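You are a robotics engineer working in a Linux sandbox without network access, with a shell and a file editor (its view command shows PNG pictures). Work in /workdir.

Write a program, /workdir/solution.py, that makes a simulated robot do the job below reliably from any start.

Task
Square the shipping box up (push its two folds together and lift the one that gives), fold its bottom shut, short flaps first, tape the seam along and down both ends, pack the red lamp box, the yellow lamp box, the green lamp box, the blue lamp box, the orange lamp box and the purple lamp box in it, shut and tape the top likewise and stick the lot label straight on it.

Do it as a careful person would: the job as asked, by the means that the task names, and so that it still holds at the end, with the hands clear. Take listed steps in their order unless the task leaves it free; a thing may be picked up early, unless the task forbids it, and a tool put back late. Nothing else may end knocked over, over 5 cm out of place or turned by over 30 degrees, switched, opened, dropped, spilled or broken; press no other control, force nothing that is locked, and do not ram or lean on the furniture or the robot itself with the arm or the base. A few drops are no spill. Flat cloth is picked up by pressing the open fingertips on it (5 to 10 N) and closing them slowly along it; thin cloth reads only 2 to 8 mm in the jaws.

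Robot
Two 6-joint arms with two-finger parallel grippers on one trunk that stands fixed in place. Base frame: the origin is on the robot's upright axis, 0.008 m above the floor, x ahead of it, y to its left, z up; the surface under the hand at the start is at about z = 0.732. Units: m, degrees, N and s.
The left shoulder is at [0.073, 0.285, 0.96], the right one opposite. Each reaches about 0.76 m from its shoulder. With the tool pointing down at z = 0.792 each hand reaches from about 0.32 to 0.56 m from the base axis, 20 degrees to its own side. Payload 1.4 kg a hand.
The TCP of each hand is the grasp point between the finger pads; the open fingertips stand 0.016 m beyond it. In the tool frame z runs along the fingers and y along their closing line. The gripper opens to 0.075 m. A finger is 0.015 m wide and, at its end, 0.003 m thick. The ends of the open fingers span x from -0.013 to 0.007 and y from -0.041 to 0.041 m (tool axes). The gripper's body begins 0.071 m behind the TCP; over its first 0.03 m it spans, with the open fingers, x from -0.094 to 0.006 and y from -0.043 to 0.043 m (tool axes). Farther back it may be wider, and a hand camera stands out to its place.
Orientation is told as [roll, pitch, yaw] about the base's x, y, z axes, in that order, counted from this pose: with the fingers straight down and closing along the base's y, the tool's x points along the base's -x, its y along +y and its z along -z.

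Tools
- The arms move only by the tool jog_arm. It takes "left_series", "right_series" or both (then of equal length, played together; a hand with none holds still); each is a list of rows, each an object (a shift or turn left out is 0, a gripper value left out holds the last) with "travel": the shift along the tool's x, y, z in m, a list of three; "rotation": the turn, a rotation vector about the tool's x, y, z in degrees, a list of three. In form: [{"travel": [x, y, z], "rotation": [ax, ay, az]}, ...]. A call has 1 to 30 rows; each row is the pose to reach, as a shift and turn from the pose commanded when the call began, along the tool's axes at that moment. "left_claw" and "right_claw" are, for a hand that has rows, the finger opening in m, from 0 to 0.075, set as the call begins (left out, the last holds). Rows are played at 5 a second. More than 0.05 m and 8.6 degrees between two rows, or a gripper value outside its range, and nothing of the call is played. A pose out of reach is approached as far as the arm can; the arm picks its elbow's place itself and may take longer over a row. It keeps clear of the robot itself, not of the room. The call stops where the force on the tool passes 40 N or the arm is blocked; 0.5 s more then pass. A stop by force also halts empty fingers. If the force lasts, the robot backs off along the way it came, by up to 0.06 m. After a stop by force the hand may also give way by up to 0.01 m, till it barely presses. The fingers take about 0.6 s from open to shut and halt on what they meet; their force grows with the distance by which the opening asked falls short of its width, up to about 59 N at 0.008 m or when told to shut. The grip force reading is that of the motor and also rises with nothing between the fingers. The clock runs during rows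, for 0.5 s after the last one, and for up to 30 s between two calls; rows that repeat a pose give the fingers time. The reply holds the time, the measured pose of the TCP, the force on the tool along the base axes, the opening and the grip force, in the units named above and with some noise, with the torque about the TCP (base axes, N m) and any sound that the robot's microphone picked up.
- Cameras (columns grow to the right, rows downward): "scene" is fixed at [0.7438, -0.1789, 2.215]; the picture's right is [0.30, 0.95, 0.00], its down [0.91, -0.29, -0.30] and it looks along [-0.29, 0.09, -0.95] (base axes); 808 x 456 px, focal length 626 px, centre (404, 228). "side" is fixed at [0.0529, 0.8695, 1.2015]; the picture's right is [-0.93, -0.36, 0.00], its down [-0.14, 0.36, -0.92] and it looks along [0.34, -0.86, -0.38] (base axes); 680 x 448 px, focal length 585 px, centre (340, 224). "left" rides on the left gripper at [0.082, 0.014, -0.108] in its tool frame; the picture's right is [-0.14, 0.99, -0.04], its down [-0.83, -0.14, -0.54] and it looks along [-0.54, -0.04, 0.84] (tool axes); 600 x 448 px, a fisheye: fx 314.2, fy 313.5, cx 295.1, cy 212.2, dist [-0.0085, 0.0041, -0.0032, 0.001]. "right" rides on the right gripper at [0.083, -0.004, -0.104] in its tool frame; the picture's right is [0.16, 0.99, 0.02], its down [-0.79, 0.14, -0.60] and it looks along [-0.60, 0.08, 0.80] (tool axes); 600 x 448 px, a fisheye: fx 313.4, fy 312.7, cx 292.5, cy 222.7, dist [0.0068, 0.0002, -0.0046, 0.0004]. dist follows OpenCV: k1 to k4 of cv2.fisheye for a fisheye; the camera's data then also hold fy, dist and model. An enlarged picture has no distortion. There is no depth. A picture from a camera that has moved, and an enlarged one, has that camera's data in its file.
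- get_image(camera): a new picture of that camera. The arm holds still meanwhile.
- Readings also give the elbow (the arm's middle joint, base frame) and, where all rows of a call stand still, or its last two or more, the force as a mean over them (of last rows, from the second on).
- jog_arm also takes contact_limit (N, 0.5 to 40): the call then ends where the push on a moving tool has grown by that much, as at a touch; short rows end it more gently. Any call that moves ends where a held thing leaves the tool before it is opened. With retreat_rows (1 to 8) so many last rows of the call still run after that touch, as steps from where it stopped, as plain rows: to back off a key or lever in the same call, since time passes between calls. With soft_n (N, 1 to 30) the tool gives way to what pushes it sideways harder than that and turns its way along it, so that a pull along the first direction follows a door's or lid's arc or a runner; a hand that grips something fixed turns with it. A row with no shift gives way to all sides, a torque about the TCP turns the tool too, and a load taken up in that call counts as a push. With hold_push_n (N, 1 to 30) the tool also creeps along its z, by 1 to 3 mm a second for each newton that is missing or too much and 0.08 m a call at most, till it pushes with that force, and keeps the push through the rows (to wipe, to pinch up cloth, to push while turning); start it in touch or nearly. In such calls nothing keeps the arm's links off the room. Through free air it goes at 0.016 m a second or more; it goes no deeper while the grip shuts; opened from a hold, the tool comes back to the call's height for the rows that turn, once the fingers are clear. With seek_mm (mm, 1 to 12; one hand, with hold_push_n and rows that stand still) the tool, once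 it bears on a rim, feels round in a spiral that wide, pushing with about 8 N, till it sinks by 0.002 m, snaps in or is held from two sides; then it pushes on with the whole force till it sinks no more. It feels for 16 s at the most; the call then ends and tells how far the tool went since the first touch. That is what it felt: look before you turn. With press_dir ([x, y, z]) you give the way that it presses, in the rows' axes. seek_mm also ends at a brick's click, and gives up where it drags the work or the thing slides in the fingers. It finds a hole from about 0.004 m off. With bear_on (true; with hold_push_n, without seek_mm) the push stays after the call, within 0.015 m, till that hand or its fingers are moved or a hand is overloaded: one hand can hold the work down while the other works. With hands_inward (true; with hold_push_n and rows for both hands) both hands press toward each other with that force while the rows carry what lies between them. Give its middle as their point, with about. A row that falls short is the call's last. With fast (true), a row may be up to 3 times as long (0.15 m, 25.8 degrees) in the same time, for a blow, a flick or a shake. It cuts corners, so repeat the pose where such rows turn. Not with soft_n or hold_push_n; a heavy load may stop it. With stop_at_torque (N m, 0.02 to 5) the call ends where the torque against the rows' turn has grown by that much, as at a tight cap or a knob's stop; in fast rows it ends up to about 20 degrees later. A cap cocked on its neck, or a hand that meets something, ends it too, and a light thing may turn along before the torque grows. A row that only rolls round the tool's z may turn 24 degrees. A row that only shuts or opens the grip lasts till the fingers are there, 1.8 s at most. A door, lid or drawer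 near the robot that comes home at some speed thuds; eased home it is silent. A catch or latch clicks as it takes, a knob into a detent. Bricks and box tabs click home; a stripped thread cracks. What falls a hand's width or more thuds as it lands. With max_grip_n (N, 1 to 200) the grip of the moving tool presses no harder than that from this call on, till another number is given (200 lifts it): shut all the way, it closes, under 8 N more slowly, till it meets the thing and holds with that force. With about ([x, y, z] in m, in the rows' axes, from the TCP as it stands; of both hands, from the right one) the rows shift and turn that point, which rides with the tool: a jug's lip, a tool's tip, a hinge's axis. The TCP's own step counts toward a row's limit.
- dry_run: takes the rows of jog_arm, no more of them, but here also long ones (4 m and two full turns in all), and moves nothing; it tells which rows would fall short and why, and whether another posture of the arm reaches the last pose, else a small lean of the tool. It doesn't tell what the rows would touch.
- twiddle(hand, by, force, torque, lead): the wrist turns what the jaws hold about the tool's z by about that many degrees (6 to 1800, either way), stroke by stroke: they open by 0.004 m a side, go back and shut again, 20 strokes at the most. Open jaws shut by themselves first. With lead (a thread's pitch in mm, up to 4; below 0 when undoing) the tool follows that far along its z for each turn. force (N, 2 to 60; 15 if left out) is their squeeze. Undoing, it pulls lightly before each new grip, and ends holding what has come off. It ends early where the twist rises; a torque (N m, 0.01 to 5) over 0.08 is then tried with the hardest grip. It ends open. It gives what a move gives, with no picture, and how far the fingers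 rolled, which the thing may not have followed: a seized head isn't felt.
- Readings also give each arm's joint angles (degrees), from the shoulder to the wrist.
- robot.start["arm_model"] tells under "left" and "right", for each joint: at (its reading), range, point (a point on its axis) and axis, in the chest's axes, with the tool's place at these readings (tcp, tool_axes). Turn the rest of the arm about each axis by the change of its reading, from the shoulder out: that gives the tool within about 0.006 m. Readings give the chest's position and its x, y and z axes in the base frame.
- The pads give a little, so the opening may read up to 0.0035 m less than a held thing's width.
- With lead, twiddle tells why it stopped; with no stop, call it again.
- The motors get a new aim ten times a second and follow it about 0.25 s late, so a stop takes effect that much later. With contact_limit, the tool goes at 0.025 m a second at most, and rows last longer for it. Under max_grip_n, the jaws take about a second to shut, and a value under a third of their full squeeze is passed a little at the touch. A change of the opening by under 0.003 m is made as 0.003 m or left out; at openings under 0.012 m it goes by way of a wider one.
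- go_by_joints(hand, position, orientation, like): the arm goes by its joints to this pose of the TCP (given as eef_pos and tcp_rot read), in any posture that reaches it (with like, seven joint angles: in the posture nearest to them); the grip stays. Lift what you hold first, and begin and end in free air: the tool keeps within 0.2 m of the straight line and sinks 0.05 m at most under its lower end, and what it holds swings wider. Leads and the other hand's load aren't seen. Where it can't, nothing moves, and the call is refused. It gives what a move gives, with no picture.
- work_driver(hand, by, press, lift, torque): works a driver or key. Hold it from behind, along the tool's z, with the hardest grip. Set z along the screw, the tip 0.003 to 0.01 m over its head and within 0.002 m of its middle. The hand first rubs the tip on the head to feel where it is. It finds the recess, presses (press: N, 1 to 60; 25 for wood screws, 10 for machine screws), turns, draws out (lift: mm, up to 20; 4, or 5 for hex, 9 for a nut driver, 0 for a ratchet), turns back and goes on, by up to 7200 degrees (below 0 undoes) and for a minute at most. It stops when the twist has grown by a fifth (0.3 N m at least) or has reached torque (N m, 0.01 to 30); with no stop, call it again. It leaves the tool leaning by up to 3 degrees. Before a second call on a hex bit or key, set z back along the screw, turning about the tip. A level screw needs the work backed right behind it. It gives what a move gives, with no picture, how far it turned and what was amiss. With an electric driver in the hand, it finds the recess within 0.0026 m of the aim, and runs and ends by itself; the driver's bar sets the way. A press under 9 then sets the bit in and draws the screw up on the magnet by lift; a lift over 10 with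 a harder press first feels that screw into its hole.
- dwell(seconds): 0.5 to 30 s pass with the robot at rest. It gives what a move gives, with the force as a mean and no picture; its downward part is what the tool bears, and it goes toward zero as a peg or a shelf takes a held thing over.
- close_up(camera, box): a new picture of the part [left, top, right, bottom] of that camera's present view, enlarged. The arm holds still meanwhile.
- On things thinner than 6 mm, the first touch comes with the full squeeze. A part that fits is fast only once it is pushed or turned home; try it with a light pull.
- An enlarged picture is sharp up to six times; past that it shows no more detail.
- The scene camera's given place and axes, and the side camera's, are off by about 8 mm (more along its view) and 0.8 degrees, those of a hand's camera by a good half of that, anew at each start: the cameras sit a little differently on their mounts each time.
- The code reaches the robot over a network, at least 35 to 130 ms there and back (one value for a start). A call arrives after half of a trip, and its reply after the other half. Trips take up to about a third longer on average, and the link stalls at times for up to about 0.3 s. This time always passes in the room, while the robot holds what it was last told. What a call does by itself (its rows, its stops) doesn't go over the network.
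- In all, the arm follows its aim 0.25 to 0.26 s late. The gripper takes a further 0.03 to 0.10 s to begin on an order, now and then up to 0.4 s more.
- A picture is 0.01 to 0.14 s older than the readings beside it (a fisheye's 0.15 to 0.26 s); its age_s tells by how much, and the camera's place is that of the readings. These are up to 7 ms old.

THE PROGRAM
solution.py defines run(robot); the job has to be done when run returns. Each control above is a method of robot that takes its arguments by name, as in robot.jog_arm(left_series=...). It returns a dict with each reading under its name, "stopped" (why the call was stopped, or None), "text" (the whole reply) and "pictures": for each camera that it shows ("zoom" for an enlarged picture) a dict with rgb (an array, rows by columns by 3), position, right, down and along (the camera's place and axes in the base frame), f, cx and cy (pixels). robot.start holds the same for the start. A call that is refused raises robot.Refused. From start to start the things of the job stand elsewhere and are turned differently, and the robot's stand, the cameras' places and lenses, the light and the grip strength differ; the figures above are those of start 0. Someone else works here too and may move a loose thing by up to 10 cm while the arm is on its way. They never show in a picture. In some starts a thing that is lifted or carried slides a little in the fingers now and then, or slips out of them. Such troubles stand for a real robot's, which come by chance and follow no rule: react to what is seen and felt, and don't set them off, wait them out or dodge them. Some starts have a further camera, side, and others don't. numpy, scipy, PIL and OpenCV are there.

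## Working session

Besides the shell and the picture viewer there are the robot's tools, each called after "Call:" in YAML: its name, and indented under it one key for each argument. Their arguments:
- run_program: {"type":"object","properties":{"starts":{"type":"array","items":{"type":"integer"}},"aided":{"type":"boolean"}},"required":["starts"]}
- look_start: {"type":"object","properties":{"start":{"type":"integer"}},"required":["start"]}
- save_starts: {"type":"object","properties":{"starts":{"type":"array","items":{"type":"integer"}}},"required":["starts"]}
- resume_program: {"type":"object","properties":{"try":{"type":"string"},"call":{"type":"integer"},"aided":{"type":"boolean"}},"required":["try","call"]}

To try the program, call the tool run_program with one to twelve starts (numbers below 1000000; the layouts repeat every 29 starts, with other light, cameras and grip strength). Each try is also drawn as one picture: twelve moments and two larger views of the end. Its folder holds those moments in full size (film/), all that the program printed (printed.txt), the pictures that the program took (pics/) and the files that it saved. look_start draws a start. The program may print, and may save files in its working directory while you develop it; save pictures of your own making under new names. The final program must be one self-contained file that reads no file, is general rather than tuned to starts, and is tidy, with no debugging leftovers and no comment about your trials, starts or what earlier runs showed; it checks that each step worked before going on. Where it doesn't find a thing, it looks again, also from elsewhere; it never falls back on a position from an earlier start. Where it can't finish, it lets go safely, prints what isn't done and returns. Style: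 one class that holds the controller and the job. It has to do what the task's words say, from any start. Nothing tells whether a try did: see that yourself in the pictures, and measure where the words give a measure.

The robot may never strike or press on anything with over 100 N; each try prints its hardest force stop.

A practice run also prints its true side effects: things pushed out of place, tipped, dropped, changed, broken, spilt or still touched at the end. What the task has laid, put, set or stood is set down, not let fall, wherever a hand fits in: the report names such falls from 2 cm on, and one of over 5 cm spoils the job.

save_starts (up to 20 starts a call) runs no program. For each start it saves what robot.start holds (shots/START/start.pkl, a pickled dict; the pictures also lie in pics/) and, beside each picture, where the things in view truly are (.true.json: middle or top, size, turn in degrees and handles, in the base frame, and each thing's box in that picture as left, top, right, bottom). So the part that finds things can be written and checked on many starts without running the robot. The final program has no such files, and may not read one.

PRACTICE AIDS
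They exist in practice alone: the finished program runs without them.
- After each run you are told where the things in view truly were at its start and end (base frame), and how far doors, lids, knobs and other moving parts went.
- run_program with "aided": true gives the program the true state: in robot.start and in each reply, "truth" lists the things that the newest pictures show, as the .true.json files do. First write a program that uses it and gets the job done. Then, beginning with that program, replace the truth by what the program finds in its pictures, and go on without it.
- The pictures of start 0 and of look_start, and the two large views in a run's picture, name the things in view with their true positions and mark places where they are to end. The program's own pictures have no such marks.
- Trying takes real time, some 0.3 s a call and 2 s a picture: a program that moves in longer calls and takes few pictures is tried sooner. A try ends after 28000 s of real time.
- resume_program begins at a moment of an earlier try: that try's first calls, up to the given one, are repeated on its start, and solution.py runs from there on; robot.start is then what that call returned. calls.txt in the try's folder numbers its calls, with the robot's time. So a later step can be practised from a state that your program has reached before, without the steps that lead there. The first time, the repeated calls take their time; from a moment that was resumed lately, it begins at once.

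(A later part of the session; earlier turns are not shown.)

Call:
run_program:
  starts: [22,23,25,1,2,4,5,6,7,9,13,16]
  aided: true

```text
start 22: the program ran to its end; ended at 510 s after 263 calls; force stops 0; side effects: sc gun is still touched; picture: runs/117_start22/film.png
truly, at the start (base frame, m): red lamp box middle [0.641, -0.19, 0.778], turned 123.0 degrees; shipping box inside top [0.467, 0.16, 0.813], turned -70.0 degrees; yellow lamp box middle [0.604, -0.34, 0.778], turned -70.0 degrees; green lamp box middle [0.609, -0.123, 0.778], turned 75.0 degrees; blue lamp box middle [0.534, -0.281, 0.778], turned 120.0 degrees; orange lamp box middle [0.437, -0.16, 0.778], turned 161.0 degrees; purple lamp box middle [0.429, -0.283, 0.778], turned 83.0 degrees; lot label middle [0.41, 0.549, 0.809], turned -83.0 degrees; shipping box left bottom flap middle [0.417, 0.18, 0.742], turned to 0.0 degrees (shut 90.0, open 0.0); shipping box front bottom flap middle [0.426, 0.145, 0.736], turned to 0.0 degrees (shut 90.0, open 0.0); shipping box back bottom flap middle [0.476, 0.004, 0.745], turned to 0.0 degrees (shut 90.0, open 0.0); shipping box left wall middle [0.502, 0.21, 0.742], turned to 2.0 degrees (shut 90.0, open 0.0); shipping box right bottom flap middle [0.492, -0.027, 0.739], turned to -0.0 degrees (shut 90.0, open 0.0); shipping box back wall middle [0.565, 0.036, 0.745], turned to 178.0 degrees (shut 90.0, open 0.0); shipping box left top flap middle [0.587, 0.241, 0.742], turned to 0.0 degrees (shut 90.0, open 0.0); shipping box front top flap middle [0.602, 0.209, 0.736], turned to 0.0 degrees (shut 90.0, open 0.0)
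truly, at the end (base frame, m): shipping box middle [0.349, 0.033, 0.866], turned -65.0 degrees; red lamp box middle [0.641, -0.19, 0.778], turned 123.0 degrees; shipping box inside top [0.418, 0.066, 0.915], turned -65.0 degrees; yellow lamp box middle [0.604, -0.34, 0.778], turned -70.0 degrees; green lamp box middle [0.609, -0.123, 0.778], turned 75.0 degrees; blue lamp box middle [0.534, -0.281, 0.778], turned 120.0 degrees; orange lamp box middle [0.437, -0.16, 0.778], turned 161.0 degrees; purple lamp box middle [0.429, -0.283, 0.778], turned 83.0 degrees; lot label middle [0.41, 0.549, 0.809], turned -83.0 degrees; blue tape gun middle [0.392, 0.133, 1.079], turned -65.0 degrees; shipping box right wall middle [0.467, -0.039, 0.866], turned to 87.4 degrees (shut 90.0, open 0.0); shipping box right top flap middle [0.467, -0.039, 0.776], turned to -0.0 degrees (shut 90.0, open 0.0); shipping box right bottom flap middle [0.452, -0.004, 0.917], turned to 90.0 degrees (shut 90.0, open 0.0); shipping box left bottom flap middle [0.388, 0.129, 0.917], turned to 90.0 degrees (shut 90.0, open 0.0); shipping box front bottom flap middle [0.383, 0.05, 0.921], turned to 90.3 degrees (shut 90.0, open 0.0); shipping box back bottom flap middle [0.456, 0.076, 0.921], turned to 90.2 degrees (shut 90.0, open 0.0)
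truly, parts that move: shipping box left bottom flap turns from 90 (shut) to 0 (open) degrees: 0 at the start, 0 to 111.4 on the way, 90 at the end; shipping box front bottom flap turns from 90 (shut) to 0 (open) degrees: 0 at the start, -3.9 to 90.3 on the way, 90.3 at the end; shipping box back bottom flap turns from 90 (shut) to 0 (open) degrees: 0 at the start, -7.8 to 90.3 on the way, 90.2 at the end; shipping box left wall turns from 90 (shut) to 0 (open) degrees: 2 at the start, 2 to 135 on the way, 87.4 at the end; shipping box right bottom flap turns from 90 (shut) to 0 (open) degrees: -0 at the start, -0 to 107.3 on the way, 90 at the end; shipping box back wall turns from 90 (shut) to 0 (open) degrees: 178 at the start, 45 to 178 on the way, 92.6 at the end; shipping box left top flap turns from 90 (shut) to 0 (open) degrees: 0 at the start, 0 to 0.1 on the way, 0.1 at the end; shipping box front top flap turns from 90 (shut) to 0 (open) degrees: 0 at the start, 0 to 9.4 on the way, 1.1 at the end

start 23: the program ran to its end; ended at 227 s after 118 calls; force stops 0; side effects: none; picture: runs/117_start23/film.png
truly, at the start (base frame, m): shipping box middle [0.568, 0.148, 0.751], turned -121.0 degrees; red lamp box middle [0.73, -0.129, 0.792], turned -106.0 degrees; shipping box inside top [0.525, 0.174, 0.828], turned -121.0 degrees; yellow lamp box middle [0.415, -0.121, 0.792], turned -74.0 degrees; green lamp box middle [0.561, -0.339, 0.792], turned -98.0 degrees; blue lamp box middle [0.601, -0.173, 0.792], turned 29.0 degrees; orange lamp box middle [0.47, -0.193, 0.792], turned -64.0 degrees; purple lamp box middle [0.419, -0.292, 0.792], turned 19.0 degrees; lot label middle [0.531, 0.581, 0.824], turned -98.0 degrees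; shipping box back bottom flap middle [0.41, 0.069, 0.76], turned to 0.0 degrees (shut 90.0, open 0.0); shipping box right bottom flap middle [0.395, 0.037, 0.754], turned to -0.0 degrees (shut 90.0, open 0.0); shipping box front bottom flap middle [0.487, 0.197, 0.751], turned to 0.0 degrees (shut 90.0, open 0.0); shipping box back wall middle [0.49, 0.02, 0.76], turned to 178.0 degrees (shut 90.0, open 0.0); shipping box right wall middle [0.471, -0.01, 0.754], turned to 2.0 degrees (shut 90.0, open 0.0); shipping box left bottom flap middle [0.509, 0.225, 0.758], turned to 0.0 degrees (shut 90.0, open 0.0); shipping box left wall middle [0.586, 0.178, 0.758], turned to 2.0 degrees (shut 90.0, open 0.0)
truly, at the end (base frame, m): shipping box middle [0.485, 0.213, 0.751], turned -68.0 degrees; red lamp box middle [0.73, -0.129, 0.792], turned -106.0 degrees; shipping box inside top [0.439, 0.195, 0.828], turned -68.0 degrees; yellow lamp box middle [0.441, -0.136, 0.792], turned -74.0 degrees; green lamp box middle [0.561, -0.339, 0.792], turned -98.0 degrees; blue lamp box middle [0.601, -0.173, 0.792], turned 29.0 degrees; orange lamp box middle [0.47, -0.193, 0.792], turned -64.0 degrees; purple lamp box middle [0.419, -0.292, 0.792], turned 19.0 degrees; lot label middle [0.531, 0.581, 0.824], turned -98.0 degrees; shipping box right wall middle [0.555, 0.042, 0.754], turned to 2.0 degrees (shut 90.0, open 0.0); shipping box left wall middle [0.472, 0.246, 0.758], turned to 2.0 degrees (shut 90.0, open 0.0); shipping box back wall middle [0.542, 0.075, 0.76], turned to 178.0 degrees (shut 90.0, open 0.0); shipping box right bottom flap middle [0.472, 0.008, 0.754], turned to 0.0 degrees (shut 90.0, open 0.0); shipping box left bottom flap middle [0.389, 0.212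, 0.758], turned to 0.0 degrees (shut 90.0, open 0.0); shipping box left top flap middle [0.555, 0.28, 0.758], turned to 0.0 degrees (shut 90.0, open 0.0); shipping box right top flap middle [0.638, 0.076, 0.754], turned to 0.0 degrees (shut 90.0, open 0.0)
truly, parts that move: shipping box back bottom flap turns from 90 (shut) to 0 (open) degrees: 0 at the start, 0 to 0 on the way, 0 at the end; shipping box right bottom flap turns from 90 (shut) to 0 (open) degrees: -0 at the start, -0 to -0 on the way, 0 at the end; shipping box front bottom flap turns from 90 (shut) to 0 (open) degrees: 0 at the start, 0 to 0 on the way, 0 at the end; shipping box back wall turns from 90 (shut) to 0 (open) degrees: 178 at the start, 178 to 178 on the way, 178 at the end; shipping box right wall turns from 90 (shut) to 0 (open) degrees: 2 at the start, 2 to 2 on the way, 2 at the end; shipping box left bottom flap turns from 90 (shut) to 0 (open) degrees: 0 at the start, 0 to 0 on the way, 0 at the end; shipping box left wall turns from 90 (shut) to 0 (open) degrees: 2 at the start, 2 to 2 on the way, 2 at the end; shipping box left top flap turns from 90 (shut) to 0 (open) degrees: 0 at the start, 0 to 0 on the way, 0 at the end

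start 25: the program ran to its end; ended at 1060 s after 548 calls; force stops 0; side effects: none; picture: runs/117_start25/film.png
truly, at the start (base frame, m): red lamp box middle [0.474, -0.3, 0.787], turned 140.0 degrees; shipping box inside top [0.365, 0.136, 0.822], turned -95.0 degrees; yellow lamp box middle [0.375, -0.303, 0.787], turned 31.0 degrees; green lamp box middle [0.611, -0.287, 0.787], turned 124.0 degrees; blue lamp box middle [0.523, -0.224, 0.787], turned 98.0 degrees; orange lamp box middle [0.46, -0.384, 0.787], turned 76.0 degrees; purple lamp box middle [0.351, -0.198, 0.787], turned 171.0 degrees; lot label middle [0.382, 0.511, 0.819], turned -81.0 degrees; shipping box back bottom flap middle [0.307, -0.009, 0.755], turned to 0.0 degrees (shut 90.0, open 0.0); shipping box front bottom flap middle [0.321, 0.14, 0.746], turned to 0.0 degrees (shut 90.0, open 0.0); shipping box right bottom flap middle [0.307, -0.045, 0.748], turned to -0.0 degrees (shut 90.0, open 0.0); shipping box left bottom flap middle [0.328, 0.174, 0.752], turned to 0.0 degrees (shut 90.0, open 0.0); shipping box back wall middle [0.4, -0.018, 0.755], turned to 178.0 degrees (shut 90.0, open 0.0); shipping box left wall middle [0.418, 0.166, 0.752], turned to 2.0 degrees (shut 90.0, open 0.0); shipping box back top flap middle [0.493, -0.027, 0.755], turned to 0.0 degrees (shut 90.0, open 0.0); shipping box right top flap middle [0.486, -0.062, 0.748], turned to -0.0 degrees (shut 90.0, open 0.0)
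truly, at the end (base frame, m): shipping box middle [0.489, 0.084, 0.801], turned -64.0 degrees; red lamp box middle [0.428, 0.127, 0.794], turned 24.0 degrees; shipping box inside top [0.42, 0.05, 0.752], turned -64.0 degrees; yellow lamp box middle [0.491, 0.003, 0.794], turned -157.0 degrees; green lamp box middle [0.457, 0.065, 0.79], turned 27.0 degrees; blue lamp box middle [0.373, 0.094, 0.794], turned -64.0 degrees; orange lamp box middle [0.437, -0.025, 0.794], turned -154.0 degrees; purple lamp box middle [0.399, 0.038, 0.791], turned -152.0 degrees; lot label middle [0.451, 0.069, 0.859], turned -153.0 degrees; shipping box back top flap middle [0.387, 0.029, 0.857], turned to 90.2 degrees (shut 90.0, open 0.0); shipping box right top flap middle [0.453, -0.018, 0.853], turned to 89.9 degrees (shut 90.0, open 0.0); shipping box front top flap middle [0.455, 0.067, 0.857], turned to 90.2 degrees (shut 90.0, open 0.0); shipping box left top flap middle [0.389, 0.114, 0.853], turned to 89.9 degrees (shut 90.0, open 0.0); shipping box back wall middle [0.353, 0.012, 0.801], turned to 91.5 degrees (shut 90.0, open 0.0); shipping box right wall middle [0.471, -0.052, 0.801], turned to 88.5 degrees (shut 90.0, open 0.0); shipping box left wall middle [0.371, 0.148, 0.801], turned to 88.5 degrees (shut 90.0, open 0.0)
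truly, parts that move: shipping box back bottom flap turns from 90 (shut) to 0 (open) degrees: 0 at the start, -6.8 to 90.3 on the way, 90 at the end; shipping box front bottom flap turns from 90 (shut) to 0 (open) degrees: 0 at the start, -5.2 to 90.3 on the way, 90 at the end; shipping box right bottom flap turns from 90 (shut) to 0 (open) degrees: -0 at the start, -0 to 107.4 on the way, 89.8 at the end; shipping box left bottom flap turns from 90 (shut) to 0 (open) degrees: 0 at the start, -0.1 to 109.3 on the way, 89.7 at the end; shipping box back wall turns from 90 (shut) to 0 (open) degrees: 178 at the start, 45 to 178 on the way, 91.5 at the end; shipping box left wall turns from 90 (shut) to 0 (open) degrees: 2 at the start, 2 to 135 on the way, 88.5 at the end; shipping box back top flap turns from 90 (shut) to 0 (open) degrees: 0 at the start, -4.9 to 90.3 on the way, 90.2 at the end; shipping box right top flap turns from 90 (shut) to 0 (open) degrees: -0 at the start, -0 to 99 on the way, 89.9 at the end

start 1: the program ran to its end; ended at 1134 s after 558 calls; force stops 0; side effects: none; picture: runs/117_start1/film.png
truly, at the start (base frame, m): shipping box middle [0.448, 0.016, 0.74], turned -78.0 degrees; red lamp box middle [0.44, -0.463, 0.78], turned -162.0 degrees; shipping box inside top [0.399, 0.007, 0.816], turned -78.0 degrees; yellow lamp box middle [0.415, -0.3, 0.78], turned 118.0 degrees; green lamp box middle [0.693, -0.321, 0.78], turned -69.0 degrees; blue lamp box middle [0.608, -0.332, 0.78], turned 47.0 degrees; orange lamp box middle [0.518, -0.373, 0.78], turned -122.0 degrees; purple lamp box middle [0.526, -0.454, 0.78], turned 157.0 degrees; lot label middle [0.416, 0.466, 0.813], turned -91.0 degrees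; shipping box left bottom flap middle [0.353, 0.033, 0.746], turned to 0.0 degrees (shut 90.0, open 0.0); shipping box front bottom flap middle [0.356, -0.002, 0.74], turned to 0.0 degrees (shut 90.0, open 0.0); shipping box left wall middle [0.441, 0.051, 0.746], turned to 2.0 degrees (shut 90.0, open 0.0); shipping box back bottom flap middle [0.386, -0.149, 0.749], turned to 0.0 degrees (shut 90.0, open 0.0); shipping box right bottom flap middle [0.397, -0.183, 0.742], turned to -0.0 degrees (shut 90.0, open 0.0); shipping box back wall middle [0.478, -0.13, 0.749], turned to 178.0 degrees (shut 90.0, open 0.0); shipping box left top flap middle [0.529, 0.069, 0.746], turned to 0.0 degrees (shut 90.0, open 0.0)
truly, at the end (base frame, m): shipping box middle [0.523, 0.016, 0.795], turned -67.0 degrees; red lamp box middle [0.466, 0.059, 0.787], turned 113.0 degrees; shipping box inside top [0.452, -0.015, 0.746], turned -67.0 degrees; yellow lamp box middle [0.524, -0.062, 0.787], turned -65.0 degrees; green lamp box middle [0.495, 0.002, 0.783], turned 114.0 degrees; blue lamp box middle [0.411, 0.038, 0.787], turned -157.0 degrees; orange lamp box middle [0.466, -0.088, 0.787], turned 115.0 degrees; purple lamp box middle [0.439, -0.025, 0.783], turned 24.0 degrees; lot label middle [0.486, -0.004, 0.853], turned -156.0 degrees; label feeder middle [0.454, 0.465, 0.775], turned -91.0 degrees
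truly, parts that move: shipping box left bottom flap turns from 90 (shut) to 0 (open) degrees: 0 at the start, 0 to 111.2 on the way, 89.7 at the end; shipping box front bottom flap turns from 90 (shut) to 0 (open) degrees: 0 at the start, -3.8 to 90.3 on the way, 90 at the end; shipping box left wall turns from 90 (shut) to 0 (open) degrees: 2 at the start, 2 to 135 on the way, 87.4 at the end; shipping box back bottom flap turns from 90 (shut) to 0 (open) degrees: 0 at the start, -6 to 90.3 on the way, 90 at the end; shipping box right bottom flap turns from 90 (shut) to 0 (open) degrees: -0 at the start, -0 to 108.7 on the way, 89.8 at the end; shipping box back wall turns from 90 (shut) to 0 (open) degrees: 178 at the start, 45 to 178 on the way, 92.6 at the end; shipping box left top flap turns from 90 (shut) to 0 (open) degrees: 0 at the start, 0 to 98.3 on the way, 89.9 at the end; shipping box front top flap turns from 90 (shut) to 0 (open) degrees: 0 at the start, -0.6 to 90.3 on the way, 90.2 at the end

start 2: the program ran to its end; ended at 1049 s after 526 calls; force stops 0; side effects: none; picture: runs/117_start2/film.png
truly, at the start (base frame, m): shipping box middle [0.429, 0.145, 0.745], turned -77.0 degrees; red lamp box middle [0.451, -0.41, 0.785], turned 179.0 degrees; shipping box inside top [0.38, 0.134, 0.822], turned -77.0 degrees; yellow lamp box middle [0.359, -0.21, 0.785], turned 90.0 degrees; green lamp box middle [0.455, -0.294, 0.785], turned -42.0 degrees; blue lamp box middle [0.486, -0.196, 0.785], turned 94.0 degrees; orange lamp box middle [0.569, -0.193, 0.785], turned -45.0 degrees; purple lamp box middle [0.582, -0.324, 0.785], turned -174.0 degrees; lot label middle [0.554, 0.525, 0.818], turned -90.0 degrees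; shipping box front bottom flap middle [0.337, 0.125, 0.745], turned to 0.0 degrees (shut 90.0, open 0.0); shipping box left bottom flap middle [0.333, 0.16, 0.752], turned to 0.0 degrees (shut 90.0, open 0.0); shipping box back bottom flap middle [0.371, -0.022, 0.754], turned to 0.0 degrees (shut 90.0, open 0.0); shipping box right bottom flap middle [0.382, -0.055, 0.748], turned to -0.0 degrees (shut 90.0, open 0.0); shipping box left wall middle [0.421, 0.18, 0.752], turned to 2.0 degrees (shut 90.0, open 0.0); shipping box back wall middle [0.462, -0.001, 0.754], turned to 178.0 degrees (shut 90.0, open 0.0); shipping box right wall middle [0.47, -0.035, 0.748], turned to 2.0 degrees (shut 90.0, open 0.0)
truly, at the end (base frame, m): shipping box middle [0.521, 0.089, 0.801], turned -66.0 degrees; red lamp box middle [0.465, 0.136, 0.793], turned 113.0 degrees; shipping box inside top [0.451, 0.058, 0.751], turned -66.0 degrees; yellow lamp box middle [0.524, 0.013, 0.793], turned -65.0 degrees; green lamp box middle [0.496, 0.071, 0.789], turned 26.0 degrees; blue lamp box middle [0.409, 0.111, 0.793], turned 23.0 degrees; orange lamp box middle [0.471, -0.014, 0.793], turned 115.0 degrees; purple lamp box middle [0.438, 0.047, 0.789], turned 26.0 degrees; lot label middle [0.485, 0.07, 0.858], turned -156.0 degrees; shipping box back top flap middle [0.418, 0.038, 0.856], turned to 90.0 degrees (shut 90.0, open 0.0); shipping box right top flap middle [0.481, -0.012, 0.853], turned to 89.8 degrees (shut 90.0, open 0.0); shipping box back wall middle [0.383, 0.023, 0.801], turned to 92.0 degrees (shut 90.0, open 0.0); shipping box right wall middle [0.497, -0.046, 0.801], turned to 88.0 degrees (shut 90.0, open 0.0); shipping box left top flap middle [0.423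, 0.124, 0.853], turned to 89.8 degrees (shut 90.0, open 0.0); shipping box left wall middle [0.407, 0.158, 0.801], turned to 88.0 degrees (shut 90.0, open 0.0); shipping box front top flap middle [0.486, 0.074, 0.856], turned to 90.1 degrees (shut 90.0, open 0.0)
truly, parts that move: shipping box front bottom flap turns from 90 (shut) to 0 (open) degrees: 0 at the start, -5.5 to 90.3 on the way, 90 at the end; shipping box left bottom flap turns from 90 (shut) to 0 (open) degrees: 0 at the start, 0 to 109.1 on the way, 89.7 at the end; shipping box back bottom flap turns from 90 (shut) to 0 (open) degrees: 0 at the start, -5.3 to 90.3 on the way, 90 at the end; shipping box right bottom flap turns from 90 (shut) to 0 (open) degrees: -0 at the start, -0 to 109.2 on the way, 89.7 at the end; shipping box left wall turns from 90 (shut) to 0 (open) degrees: 2 at the start, 2 to 135 on the way, 88 at the end; shipping box back wall turns from 90 (shut) to 0 (open) degrees: 178 at the start, 45 to 178 on the way, 92 at the end; shipping box right wall turns from 90 (shut) to 0 (open) degrees: 2 at the start, 2 to 91.7 on the way, 88 at the end; shipping box left top flap turns from 90 (shut) to 0 (open) degrees: 0 at the start, 0 to 99.6 on the way, 89.8 at the end

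start 4: the program ran to its end; ended at 554 s after 276 calls; force stops 0; side effects: sc gun is still touched; picture: runs/117_start4/film.png
truly, at the start (base frame, m): red lamp box middle [0.634, -0.303, 0.788], turned 45.0 degrees; shipping box inside top [0.464, 0.133, 0.824], turned -106.0 degrees; yellow lamp box middle [0.554, -0.217, 0.788], turned 139.0 degrees; green lamp box middle [0.428, -0.367, 0.788], turned 16.0 degrees; blue lamp box middle [0.517, -0.28, 0.788], turned -49.0 degrees; orange lamp box middle [0.439, -0.18, 0.788], turned 75.0 degrees; purple lamp box middle [0.609, -0.391, 0.788], turned -122.0 degrees; lot label middle [0.504, 0.481, 0.821], turned -62.0 degrees; shipping box back bottom flap middle [0.38, 0.001, 0.757], turned to 0.0 degrees (shut 90.0, open 0.0); shipping box right bottom flap middle [0.374, -0.034, 0.75], turned to -0.0 degrees (shut 90.0, open 0.0); shipping box front bottom flap middle [0.421, 0.145, 0.747], turned to 0.0 degrees (shut 90.0, open 0.0); shipping box back wall middle [0.47, -0.025, 0.757], turned to 178.0 degrees (shut 90.0, open 0.0); shipping box left bottom flap middle [0.434, 0.178, 0.754], turned to 0.0 degrees (shut 90.0, open 0.0); shipping box right wall middle [0.46, -0.059, 0.75], turned to 2.0 degrees (shut 90.0, open 0.0); shipping box left wall middle [0.521, 0.153, 0.754], turned to 2.0 degrees (shut 90.0, open 0.0); shipping box back top flap middle [0.56, -0.051, 0.757], turned to 0.0 degrees (shut 90.0, open 0.0)
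truly, at the end (base frame, m): shipping box middle [0.593, 0.001, 0.901], turned -143.0 degrees; red lamp box middle [0.634, -0.303, 0.788], turned 45.0 degrees; shipping box inside top [0.623, -0.038, 0.824], turned -143.0 degrees; yellow lamp box middle [0.556, -0.218, 0.788], turned 137.0 degrees; green lamp box middle [0.428, -0.367, 0.788], turned 16.0 degrees; blue lamp box middle [0.517, -0.28, 0.788], turned -49.0 degrees; orange lamp box middle [0.437, -0.182, 0.788], turned 77.0 degrees; purple lamp box middle [0.609, -0.391, 0.788], turned -122.0 degrees; lot label middle [0.504, 0.481, 0.821], turned -62.0 degrees; blue tape gun middle [0.405, 0.095, 1.058], turned -78.0 degrees; shipping box right wall middle [0.501, -0.068, 0.824], turned to 87.4 degrees (shut 90.0, open 0.0); shipping box right bottom flap middle [0.563, -0.086, 0.823], turned to 90.0 degrees (shut 90.0, open 0.0); shipping box front bottom flap middle [0.626, -0.043, 0.863], turned to 90.3 degrees (shut 90.0, open 0.0); shipping box right top flap middle [0.448, 0.005, 0.824], turned to 1.3 degrees (shut 90.0, open 0.0); shipping box back bottom flap middle [0.621, -0.047, 0.786], turned to 90.2 degrees (shut 90.0, open 0.0); shipping box front top flap middle [0.537, 0.076, 0.9], turned to 1.1 degrees (shut 90.0, open 0.0)
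truly, parts that move: shipping box back bottom flap turns from 90 (shut) to 0 (open) degrees: 0 at the start, -5.7 to 90.3 on the way, 90.2 at the end; shipping box right bottom flap turns from 90 (shut) to 0 (open) degrees: -0 at the start, -0 to 108.6 on the way, 90 at the end; shipping box front bottom flap turns from 90 (shut) to 0 (open) degrees: 0 at the start, -4.5 to 90.3 on the way, 90.3 at the end; shipping box back wall turns from 90 (shut) to 0 (open) degrees: 178 at the start, 45 to 178 on the way, 92.6 at the end; shipping box left bottom flap turns from 90 (shut) to 0 (open) degrees: 0 at the start, 0 to 112.6 on the way, 90 at the end; shipping box right wall turns from 90 (shut) to 0 (open) degrees: 2 at the start, 2 to 91.7 on the way, 87.4 at the end; shipping box left wall turns from 90 (shut) to 0 (open) degrees: 2 at the start, 2 to 135 on the way, 87.6 at the end; shipping box back top flap turns from 90 (shut) to 0 (open) degrees: 0 at the start, -2.4 to 1.7 on the way, 1.7 at the end

start 5: the program ran to its end; ended at 1137 s after 573 calls; force stops 0; side effects: none; picture: runs/117_start5/film.png
truly, at the start (base frame, m): shipping box middle [0.518, -0.016, 0.752], turned -78.0 degrees; red lamp box middle [0.575, -0.354, 0.792], turned 81.0 degrees; shipping box inside top [0.47, -0.026, 0.828], turned -78.0 degrees; yellow lamp box middle [0.492, -0.336, 0.792], turned -145.0 degrees; green lamp box middle [0.386, -0.485, 0.792], turned -48.0 degrees; blue lamp box middle [0.397, -0.329, 0.792], turned -104.0 degrees; orange lamp box middle [0.488, -0.498, 0.792], turned -113.0 degrees; purple lamp box middle [0.401, -0.566, 0.792], turned -125.0 degrees; lot label middle [0.497, 0.397, 0.825], turned -123.0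 degrees; label feeder middle [0.529, 0.377, 0.787], turned -123.0 degrees; blue tape gun middle [0.568, 0.17, 0.779], turned 55.0 degrees; shipping box left bottom flap middle [0.423, 0.0, 0.758], turned to 0.0 degrees (shut 90.0, open 0.0); shipping box left wall middle [0.511, 0.019, 0.758], turned to 2.0 degrees (shut 90.0, open 0.0); packing tape roll middle [0.52, -0.652, 0.772], turned 31.0 degrees; shipping box front bottom flap middle [0.426, -0.035, 0.752], turned to 0.0 degrees (shut 90.0, open 0.0)
truly, at the end (base frame, m): shipping box middle [0.501, -0.089, 0.807], turned -62.0 degrees; red lamp box middle [0.441, -0.044, 0.8], turned -64.0 degrees; shipping box inside top [0.433, -0.125, 0.758], turned -62.0 degrees; yellow lamp box middle [0.508, -0.163, 0.8], turned 26.0 degrees; green lamp box middle [0.477, -0.105, 0.796], turned 28.0 degrees; blue lamp box middle [0.382, -0.073, 0.8], turned 117.0 degrees; orange lamp box middle [0.453, -0.191, 0.8], turned 120.0 degrees; purple lamp box middle [0.418, -0.132, 0.796], turned -60.0 degrees; lot label middle [0.468, -0.108, 0.865], turned -152.0 degrees; shipping box back top flap middle [0.4, -0.145, 0.863], turned to 90.1 degrees (shut 90.0, open 0.0); shipping box back wall middle [0.366, -0.163, 0.807], turned to 91.0 degrees (shut 90.0, open 0.0); shipping box right top flap middle [0.467, -0.191, 0.859], turned to 89.8 degrees (shut 90.0, open 0.0); shipping box left top flap middle [0.399, -0.06, 0.859], turned to 89.8 degrees (shut 90.0, open 0.0); label feeder middle [0.529, 0.377, 0.787], turned -123.0 degrees; shipping box front top flap middle [0.467, -0.107, 0.863], turned to 90.2 degrees (shut 90.0, open 0.0); shipping box right wall middle [0.485, -0.225, 0.807], turned to 89.0 degrees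 (shut 90.0, open 0.0)
truly, parts that move: shipping box left bottom flap turns from 90 (shut) to 0 (open) degrees: 0 at the start, 0 to 107.9 on the way, 89.7 at the end; shipping box left wall turns from 90 (shut) to 0 (open) degrees: 2 at the start, 2 to 135 on the way, 89 at the end; shipping box front bottom flap turns from 90 (shut) to 0 (open) degrees: 0 at the start, -2.2 to 90.3 on the way, 90 at the end; shipping box left top flap turns from 90 (shut) to 0 (open) degrees: 0 at the start, 0 to 98.3 on the way, 89.8 at the end; shipping box front top flap turns from 90 (shut) to 0 (open) degrees: 0 at the start, -1.3 to 90.3 on the way, 90.2 at the end; shipping box back bottom flap turns from 90 (shut) to 0 (open) degrees: 0 at the start, -7.2 to 90.4 on the way, 90 at the end; shipping box back wall turns from 90 (shut) to 0 (open) degrees: 178 at the start, 45 to 178 on the way, 91 at the end; shipping box right bottom flap turns from 90 (shut) to 0 (open) degrees: -0 at the start, -0 to 106 on the way, 89.7 at the end

start 6: the program ran to its end; ended at 1121 s after 551 calls; force stops 0; side effects: none; picture: runs/117_start6/film.png
truly, at the start (base frame, m): red lamp box middle [0.498, -0.524, 0.777], turned 70.0 degrees; shipping box inside top [0.45, -0.009, 0.813], turned -81.0 degrees; yellow lamp box middle [0.495, -0.355, 0.777], turned -109.0 degrees; green lamp box middle [0.524, -0.287, 0.777], turned -173.0 degrees; blue lamp box middle [0.408, -0.385, 0.777], turned 87.0 degrees; orange lamp box middle [0.627, -0.336, 0.777], turned 89.0 degrees; purple lamp box middle [0.648, -0.413, 0.777], turned -55.0 degrees; lot label middle [0.488, 0.412, 0.809], turned -63.0 degrees; shipping box left bottom flap middle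 [0.404, 0.019, 0.743], turned to 0.0 degrees (shut 90.0, open 0.0); shipping box front bottom flap middle [0.406, -0.016, 0.736], turned to 0.0 degrees (shut 90.0, open 0.0); shipping box right bottom flap middle [0.44, -0.198, 0.739], turned to -0.0 degrees (shut 90.0, open 0.0); shipping box back bottom flap middle [0.43, -0.164, 0.745], turned to 0.0 degrees (shut 90.0, open 0.0); shipping box left wall middle [0.493, 0.034, 0.743], turned to 2.0 degrees (shut 90.0, open 0.0); shipping box back wall middle [0.523, -0.149, 0.745], turned to 178.0 degrees (shut 90.0, open 0.0); shipping box left top flap middle [0.581, 0.049, 0.743], turned to 0.0 degrees (shut 90.0, open 0.0); shipping box front top flap middle [0.591, 0.015, 0.736], turned to 0.0 degrees (shut 90.0, open 0.0)
truly, at the end (base frame, m): shipping box middle [0.531, -0.003, 0.792], turned -68.0 degrees; red lamp box middle [0.478, 0.045, 0.784], turned -69.0 degrees; shipping box inside top [0.459, -0.031, 0.742], turned -68.0 degrees; yellow lamp box middle [0.531, -0.08, 0.784], turned 112.0 degrees; green lamp box middle [0.507, -0.015, 0.781], turned -156.0 degrees; blue lamp box middle [0.423, 0.022, 0.784], turned -69.0 degrees; orange lamp box middle [0.476, -0.105, 0.784], turned 112.0 degrees; purple lamp box middle [0.447, -0.041, 0.781], turned -159.0 degrees; lot label middle [0.496, -0.022, 0.849], turned -159.0 degrees; shipping box back top flap middle [0.426, -0.051, 0.847], turned to 90.1 degrees (shut 90.0, open 0.0); shipping box back wall middle [0.39, -0.065, 0.792], turned to 92.6 degrees (shut 90.0, open 0.0); shipping box right top flap middle [0.486, -0.103, 0.844], turned to 89.8 degrees (shut 90.0, open 0.0); shipping box right wall middle [0.502, -0.138, 0.792], turned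 to 87.4 degrees (shut 90.0, open 0.0); shipping box front top flap middle [0.495, -0.017, 0.847], turned to 90.1 degrees (shut 90.0, open 0.0); shipping box left top flap middle [0.435, 0.035, 0.844], turned to 89.8 degrees (shut 90.0, open 0.0); shipping box back bottom flap middle [0.426, -0.051, 0.736], turned to 90.0 degrees (shut 90.0, open 0.0)
truly, parts that move: shipping box left bottom flap turns from 90 (shut) to 0 (open) degrees: 0 at the start, 0 to 109.3 on the way, 89.7 at the end; shipping box front bottom flap turns from 90 (shut) to 0 (open) degrees: 0 at the start, -5.4 to 90.3 on the way, 90 at the end; shipping box right bottom flap turns from 90 (shut) to 0 (open) degrees: -0 at the start, -0 to 107.3 on the way, 89.7 at the end; shipping box back bottom flap turns from 90 (shut) to 0 (open) degrees: 0 at the start, -5.2 to 90.3 on the way, 90 at the end; shipping box left wall turns from 90 (shut) to 0 (open) degrees: 2 at the start, 2 to 135 on the way, 87.4 at the end; shipping box back wall turns from 90 (shut) to 0 (open) degrees: 178 at the start, 45 to 178 on the way, 92.6 at the end; shipping box left top flap turns from 90 (shut) to 0 (open) degrees: 0 at the start, 0 to 97.8 on the way, 89.8 at the end; shipping box front top flap turns from 90 (shut) to 0 (open) degrees: 0 at the start, -1.4 to 90.3 on the way, 90.1 at the end

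start 7: the program ran to its end; ended at 1087 s after 538 calls; force stops 0; side effects: none; picture: runs/117_start7/film.png
truly, at the start (base frame, m): red lamp box middle [0.494, -0.196, 0.789], turned -7.0 degrees; shipping box inside top [0.446, 0.123, 0.825], turned -89.0 degrees; yellow lamp box middle [0.41, -0.208, 0.789], turned -167.0 degrees; green lamp box middle [0.49, -0.315, 0.789], turned 150.0 degrees; blue lamp box middle [0.579, -0.222, 0.789], turned -10.0 degrees; orange lamp box middle [0.455, -0.453, 0.789], turned 172.0 degrees; purple lamp box middle [0.586, -0.322, 0.789], turned -108.0 degrees; lot label middle [0.403, 0.465, 0.821], turned -85.0 degrees; shipping box back bottom flap middle [0.403, -0.027, 0.757], turned to 0.0 degrees (shut 90.0, open 0.0); shipping box front bottom flap middle [0.402, 0.123, 0.748], turned to 0.0 degrees (shut 90.0, open 0.0); shipping box left bottom flap middle [0.405, 0.158, 0.755], turned to 0.0 degrees (shut 90.0, open 0.0); shipping box right bottom flap middle [0.408, -0.062, 0.751], turned to -0.0 degrees (shut 90.0, open 0.0); shipping box back wall middle [0.497, -0.026, 0.757], turned to 178.0 degrees (shut 90.0, open 0.0); shipping box left wall middle [0.495, 0.159, 0.755], turned to 2.0 degrees (shut 90.0, open 0.0); shipping box back top flap middle [0.591, -0.025, 0.757], turned to 0.0 degrees (shut 90.0, open 0.0); shipping box front top flap middle [0.59, 0.125, 0.748], turned to 0.0 degrees (shut 90.0, open 0.0)
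truly, at the end (base frame, m): shipping box middle [0.528, 0.1, 0.804], turned -63.0 degrees; red lamp box middle [0.47, 0.148, 0.797], turned -64.0 degrees; shipping box inside top [0.46, 0.066, 0.754], turned -63.0 degrees; yellow lamp box middle [0.533, 0.024, 0.797], turned -65.0 degrees; green lamp box middle [0.499, 0.082, 0.793], turned -154.0 degrees; blue lamp box middle [0.413, 0.119, 0.797], turned 24.0 degrees; purple lamp box middle [0.441, 0.058, 0.793], turned -64.0 degrees; lot label middle [0.495, 0.083, 0.861], turned -153.0 degrees; shipping box left top flap middle [0.427, 0.13, 0.856], turned to 89.9 degrees (shut 90.0, open 0.0); shipping box left wall middle [0.41, 0.164, 0.804], turned to 89.0 degrees (shut 90.0, open 0.0)
truly, parts that move: shipping box back bottom flap turns from 90 (shut) to 0 (open) degrees: 0 at the start, -5 to 90.3 on the way, 90 at the end; shipping box front bottom flap turns from 90 (shut) to 0 (open) degrees: 0 at the start, -6 to 90.3 on the way, 90 at the end; shipping box left bottom flap turns from 90 (shut) to 0 (open) degrees: 0 at the start, 0 to 108.5 on the way, 89.7 at the end; shipping box right bottom flap turns from 90 (shut) to 0 (open) degrees: -0 at the start, -0 to 106.3 on the way, 89.7 at the end; shipping box back wall turns from 90 (shut) to 0 (open) degrees: 178 at the start, 45 to 178 on the way, 91 at the end; shipping box left wall turns from 90 (shut) to 0 (open) degrees: 2 at the start, 2 to 135 on the way, 89 at the end; shipping box back top flap turns from 90 (shut) to 0 (open) degrees: 0 at the start, -4.2 to 90.3 on the way, 90.2 at the end; shipping box front top flap turns from 90 (shut) to 0 (open) degrees: 0 at the start, -0.2 to 90.3 on the way, 90.2 at the end

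start 9: the program ran to its end; ended at 1079 s after 530 calls; force stops 0; side effects: none; picture: runs/117_start9/film.png
truly, at the start (base frame, m): shipping box middle [0.418, 0.145, 0.733], turned -81.0 degrees; red lamp box middle [0.509, -0.266, 0.775], turned 134.0 degrees; shipping box inside top [0.369, 0.137, 0.81], turned -81.0 degrees; yellow lamp box middle [0.475, -0.203, 0.775], turned -90.0 degrees; green lamp box middle [0.56, -0.38, 0.775], turned -119.0 degrees; blue lamp box middle [0.39, -0.312, 0.775], turned 142.0 degrees; orange lamp box middle [0.37, -0.236, 0.775], turned 73.0 degrees; purple lamp box middle [0.366, -0.42, 0.775], turned 151.0 degrees; lot label middle [0.544, 0.537, 0.806], turned -80.0 degrees; shipping box back bottom flap middle [0.348, -0.018, 0.742], turned to 0.0 degrees (shut 90.0, open 0.0); shipping box front bottom flap middle [0.325, 0.13, 0.733], turned to 0.0 degrees (shut 90.0, open 0.0); shipping box left bottom flap middle [0.323, 0.166, 0.74], turned to 0.0 degrees (shut 90.0, open 0.0); shipping box back wall middle [0.441, -0.003, 0.742], turned to 178.0 degrees (shut 90.0, open 0.0); shipping box left wall middle [0.412, 0.18, 0.74], turned to 2.0 degrees (shut 90.0, open 0.0); shipping box back top flap middle [0.534, 0.011, 0.742], turned to 0.0 degrees (shut 90.0, open 0.0); shipping box front top flap middle [0.51, 0.16, 0.733], turned to 0.0 degrees (shut 90.0, open 0.0)
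truly, at the end (base frame, m): shipping box middle [0.534, 0.077, 0.789], turned -70.0 degrees; red lamp box middle [0.476, 0.125, 0.782], turned 111.0 degrees; shipping box inside top [0.462, 0.05, 0.739], turned -70.0 degrees; yellow lamp box middle [0.534, 0.001, 0.782], turned 111.0 degrees; green lamp box middle [0.51, 0.06, 0.779], turned 114.0 degrees; blue lamp box middle [0.419, 0.105, 0.782], turned 111.0 degrees; orange lamp box middle [0.475, -0.026, 0.782], turned -161.0 degrees; purple lamp box middle [0.447, 0.04, 0.779], turned -158.0 degrees; lot label middle [0.499, 0.061, 0.846], turned -160.0 degrees; shipping box right top flap middle [0.488, -0.021, 0.841], turned to 89.8 degrees (shut 90.0, open 0.0); shipping box back top flap middle [0.427, 0.033, 0.844], turned to 90.1 degrees (shut 90.0, open 0.0); shipping box back wall middle [0.392, 0.02, 0.789], turned to 91.5 degrees (shut 90.0, open 0.0); shipping box left wall middle [0.424, 0.153, 0.789], turned to 88.5 degrees (shut 90.0, open 0.0); shipping box left top flap middle [0.438, 0.118, 0.841], turned to 89.8 degrees (shut 90.0, open 0.0); shipping box right wall middle [0.502, -0.056, 0.789], turned to 88.5 degrees (shut 90.0, open 0.0); blue tape gun middle [0.511, 0.336, 0.76], turned 5.0 degrees
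truly, parts that move: shipping box back bottom flap turns from 90 (shut) to 0 (open) degrees: 0 at the start, -6.7 to 90.3 on the way, 90 at the end; shipping box front bottom flap turns from 90 (shut) to 0 (open) degrees: 0 at the start, -5.9 to 90.3 on the way, 90 at the end; shipping box left bottom flap turns from 90 (shut) to 0 (open) degrees: 0 at the start, 0 to 110.5 on the way, 89.7 at the end; shipping box back wall turns from 90 (shut) to 0 (open) degrees: 178 at the start, 45 to 178 on the way, 91.5 at the end; shipping box left wall turns from 90 (shut) to 0 (open) degrees: 2 at the start, 2 to 135 on the way, 88.5 at the end; shipping box back top flap turns from 90 (shut) to 0 (open) degrees: 0 at the start, -3.7 to 90.3 on the way, 90.1 at the end; shipping box front top flap turns from 90 (shut) to 0 (open) degrees: 0 at the start, -1.4 to 90.3 on the way, 90.2 at the end; shipping box left top flap turns from 90 (shut) to 0 (open) degrees: 0 at the start, 0 to 97.8 on the way, 89.8 at the end

start 13: the program ran to its end; ended at 1108 s after 540 calls; force stops 0; side effects: none; picture: runs/117_start13/film.png
truly, at the start (base frame, m): shipping box middle [0.492, 0.159, 0.733], turned -84.0 degrees; red lamp box middle [0.411, -0.474, 0.772], turned -100.0 degrees; shipping box inside top [0.443, 0.154, 0.81], turned -84.0 degrees; yellow lamp box middle [0.412, -0.155, 0.772], turned -158.0 degrees; green lamp box middle [0.445, -0.269, 0.772], turned -144.0 degrees; blue lamp box middle [0.621, -0.353, 0.772], turned -103.0 degrees; orange lamp box middle [0.554, -0.19, 0.772], turned 78.0 degrees; purple lamp box middle [0.459, -0.352, 0.772], turned -163.0 degrees; lot label middle [0.495, 0.534, 0.806], turned -66.0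 degrees; shipping box back bottom flap middle [0.414, 0.0, 0.742], turned to 0.0 degrees (shut 90.0, open 0.0); shipping box front bottom flap middle [0.399, 0.149, 0.733], turned to 0.0 degrees (shut 90.0, open 0.0); shipping box right bottom flap middle [0.422, -0.034, 0.736], turned to -0.0 degrees (shut 90.0, open 0.0); shipping box left bottom flap middle [0.399, 0.185, 0.74], turned to 0.0 degrees (shut 90.0, open 0.0); shipping box back wall middle [0.508, 0.01, 0.742], turned to 178.0 degrees (shut 90.0, open 0.0); shipping box right wall middle [0.511, -0.025, 0.736], turned to 2.0 degrees (shut 90.0, open 0.0); shipping box left wall middle [0.488, 0.194, 0.74], turned to 2.0 degrees (shut 90.0, open 0.0)
truly, at the end (base frame, m): shipping box middle [0.512, 0.112, 0.789], turned -68.0 degrees; red lamp box middle [0.459, 0.157, 0.779], turned -159.0 degrees; shipping box inside top [0.44, 0.083, 0.739], turned -68.0 degrees; yellow lamp box middle [0.506, 0.035, 0.779], turned -68.0 degrees; green lamp box middle [0.484, 0.099, 0.776], turned -69.0 degrees; blue lamp box middle [0.403, 0.135, 0.779], turned -159.0 degrees; orange lamp box middle [0.448, 0.012, 0.779], turned 112.0 degrees; purple lamp box middle [0.423, 0.08, 0.776], turned -159.0 degrees; lot label middle [0.48, 0.097, 0.846], turned -158.0 degrees; shipping box left top flap middle [0.416, 0.149, 0.841], turned to 89.8 degrees (shut 90.0, open 0.0); shipping box left wall middle [0.4, 0.184, 0.789], turned to 87.5 degrees (shut 90.0, open 0.0)
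truly, parts that move: shipping box back bottom flap turns from 90 (shut) to 0 (open) degrees: 0 at the start, -6.3 to 90.3 on the way, 90 at the end; shipping box front bottom flap turns from 90 (shut) to 0 (open) degrees: 0 at the start, -3.9 to 90.3 on the way, 90 at the end; shipping box right bottom flap turns from 90 (shut) to 0 (open) degrees: -0 at the start, -0 to 106.8 on the way, 89.8 at the end; shipping box left bottom flap turns from 90 (shut) to 0 (open) degrees: 0 at the start, 0 to 108.4 on the way, 89.7 at the end; shipping box back wall turns from 90 (shut) to 0 (open) degrees: 178 at the start, 45 to 178 on the way, 92.5 at the end; shipping box right wall turns from 90 (shut) to 0 (open) degrees: 2 at the start, 2 to 91.8 on the way, 87.5 at the end; shipping box left wall turns from 90 (shut) to 0 (open) degrees: 2 at the start, 2 to 135 on the way, 87.5 at the end; shipping box left top flap turns from 90 (shut) to 0 (open) degrees: 0 at the start, 0 to 96 on the way, 89.8 at the end

start 16: the program ran to its end; ended at 1201 s after 573 calls; force stops 0; side effects: none; picture: runs/117_start16/film.png
truly, at the start (base frame, m): shipping box middle [0.458, 0.165, 0.748], turned -70.0 degrees; red lamp box middle [0.509, -0.27, 0.789], turned 140.0 degrees; shipping box inside top [0.412, 0.148, 0.825], turned -70.0 degrees; yellow lamp box middle [0.393, -0.291, 0.789], turned 3.0 degrees; green lamp box middle [0.585, -0.236, 0.789], turned -48.0 degrees; blue lamp box middle [0.571, -0.153, 0.789], turned 124.0 degrees; orange lamp box middle [0.437, -0.18, 0.789], turned 125.0 degrees; purple lamp box middle [0.373, -0.131, 0.789], turned -71.0 degrees; lot label middle [0.361, 0.6, 0.821], turned -93.0 degrees; shipping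 box left bottom flap middle [0.362, 0.167, 0.754], turned to 0.0 degrees (shut 90.0, open 0.0); shipping box front bottom flap middle [0.37, 0.133, 0.748], turned to 0.0 degrees (shut 90.0, open 0.0); shipping box left wall middle [0.446, 0.198, 0.754], turned to 2.0 degrees (shut 90.0, open 0.0); shipping box back bottom flap middle [0.421, -0.008, 0.757], turned to 0.0 degrees (shut 90.0, open 0.0); shipping box right bottom flap middle [0.437, -0.04, 0.751], turned to -0.0 degrees (shut 90.0, open 0.0); shipping box back wall middle [0.509, 0.024, 0.757], turned to 178.0 degrees (shut 90.0, open 0.0); shipping box left top flap middle [0.531, 0.229, 0.754], turned to 0.0 degrees (shut 90.0, open 0.0)
truly, at the end (base frame, m): shipping box middle [0.518, 0.093, 0.804], turned -69.0 degrees; red lamp box middle [0.463, 0.145, 0.797], turned 111.0 degrees; shipping box inside top [0.446, 0.065, 0.754], turned -69.0 degrees; yellow lamp box middle [0.512, 0.022, 0.797], turned 111.0 degrees; green lamp box middle [0.487, 0.083, 0.793], turned 20.0 degrees; blue lamp box middle [0.403, 0.126, 0.797], turned 111.0 degrees; orange lamp box middle [0.451, -0.001, 0.797], turned -70.0 degrees; purple lamp box middle [0.426, 0.062, 0.793], turned 110.0 degrees; lot label middle [0.481, 0.08, 0.861], turned -159.0 degrees; shipping box left top flap middle [0.42, 0.134, 0.856], turned to 89.8 degrees (shut 90.0, open 0.0); shipping box left wall middle [0.406, 0.169, 0.804], turned to 89.6 degrees (shut 90.0, open 0.0)
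truly, parts that move: shipping box left bottom flap turns from 90 (shut) to 0 (open) degrees: 0 at the start, 0 to 109.9 on the way, 89.7 at the end; shipping box front bottom flap turns from 90 (shut) to 0 (open) degrees: 0 at the start, -4.8 to 90.3 on the way, 90 at the end; shipping box left wall turns from 90 (shut) to 0 (open) degrees: 2 at the start, 2 to 135 on the way, 89.6 at the end; shipping box back bottom flap turns from 90 (shut) to 0 (open) degrees: 0 at the start, -4.4 to 90.3 on the way, 90 at the end; shipping box right bottom flap turns from 90 (shut) to 0 (open) degrees: -0 at the start, -0 to 107.1 on the way, 89.7 at the end; shipping box back wall turns from 90 (shut) to 0 (open) degrees: 178 at the start, 45 to 178 on the way, 90.4 at the end; shipping box left top flap turns from 90 (shut) to 0 (open) degrees: 0 at the start, 0 to 96.4 on the way, 89.8 at the end; shipping box front top flap turns from 90 (shut) to 0 (open) degrees: 0 at the start, -2 to 90.3 on the way, 90.1 at the end
```

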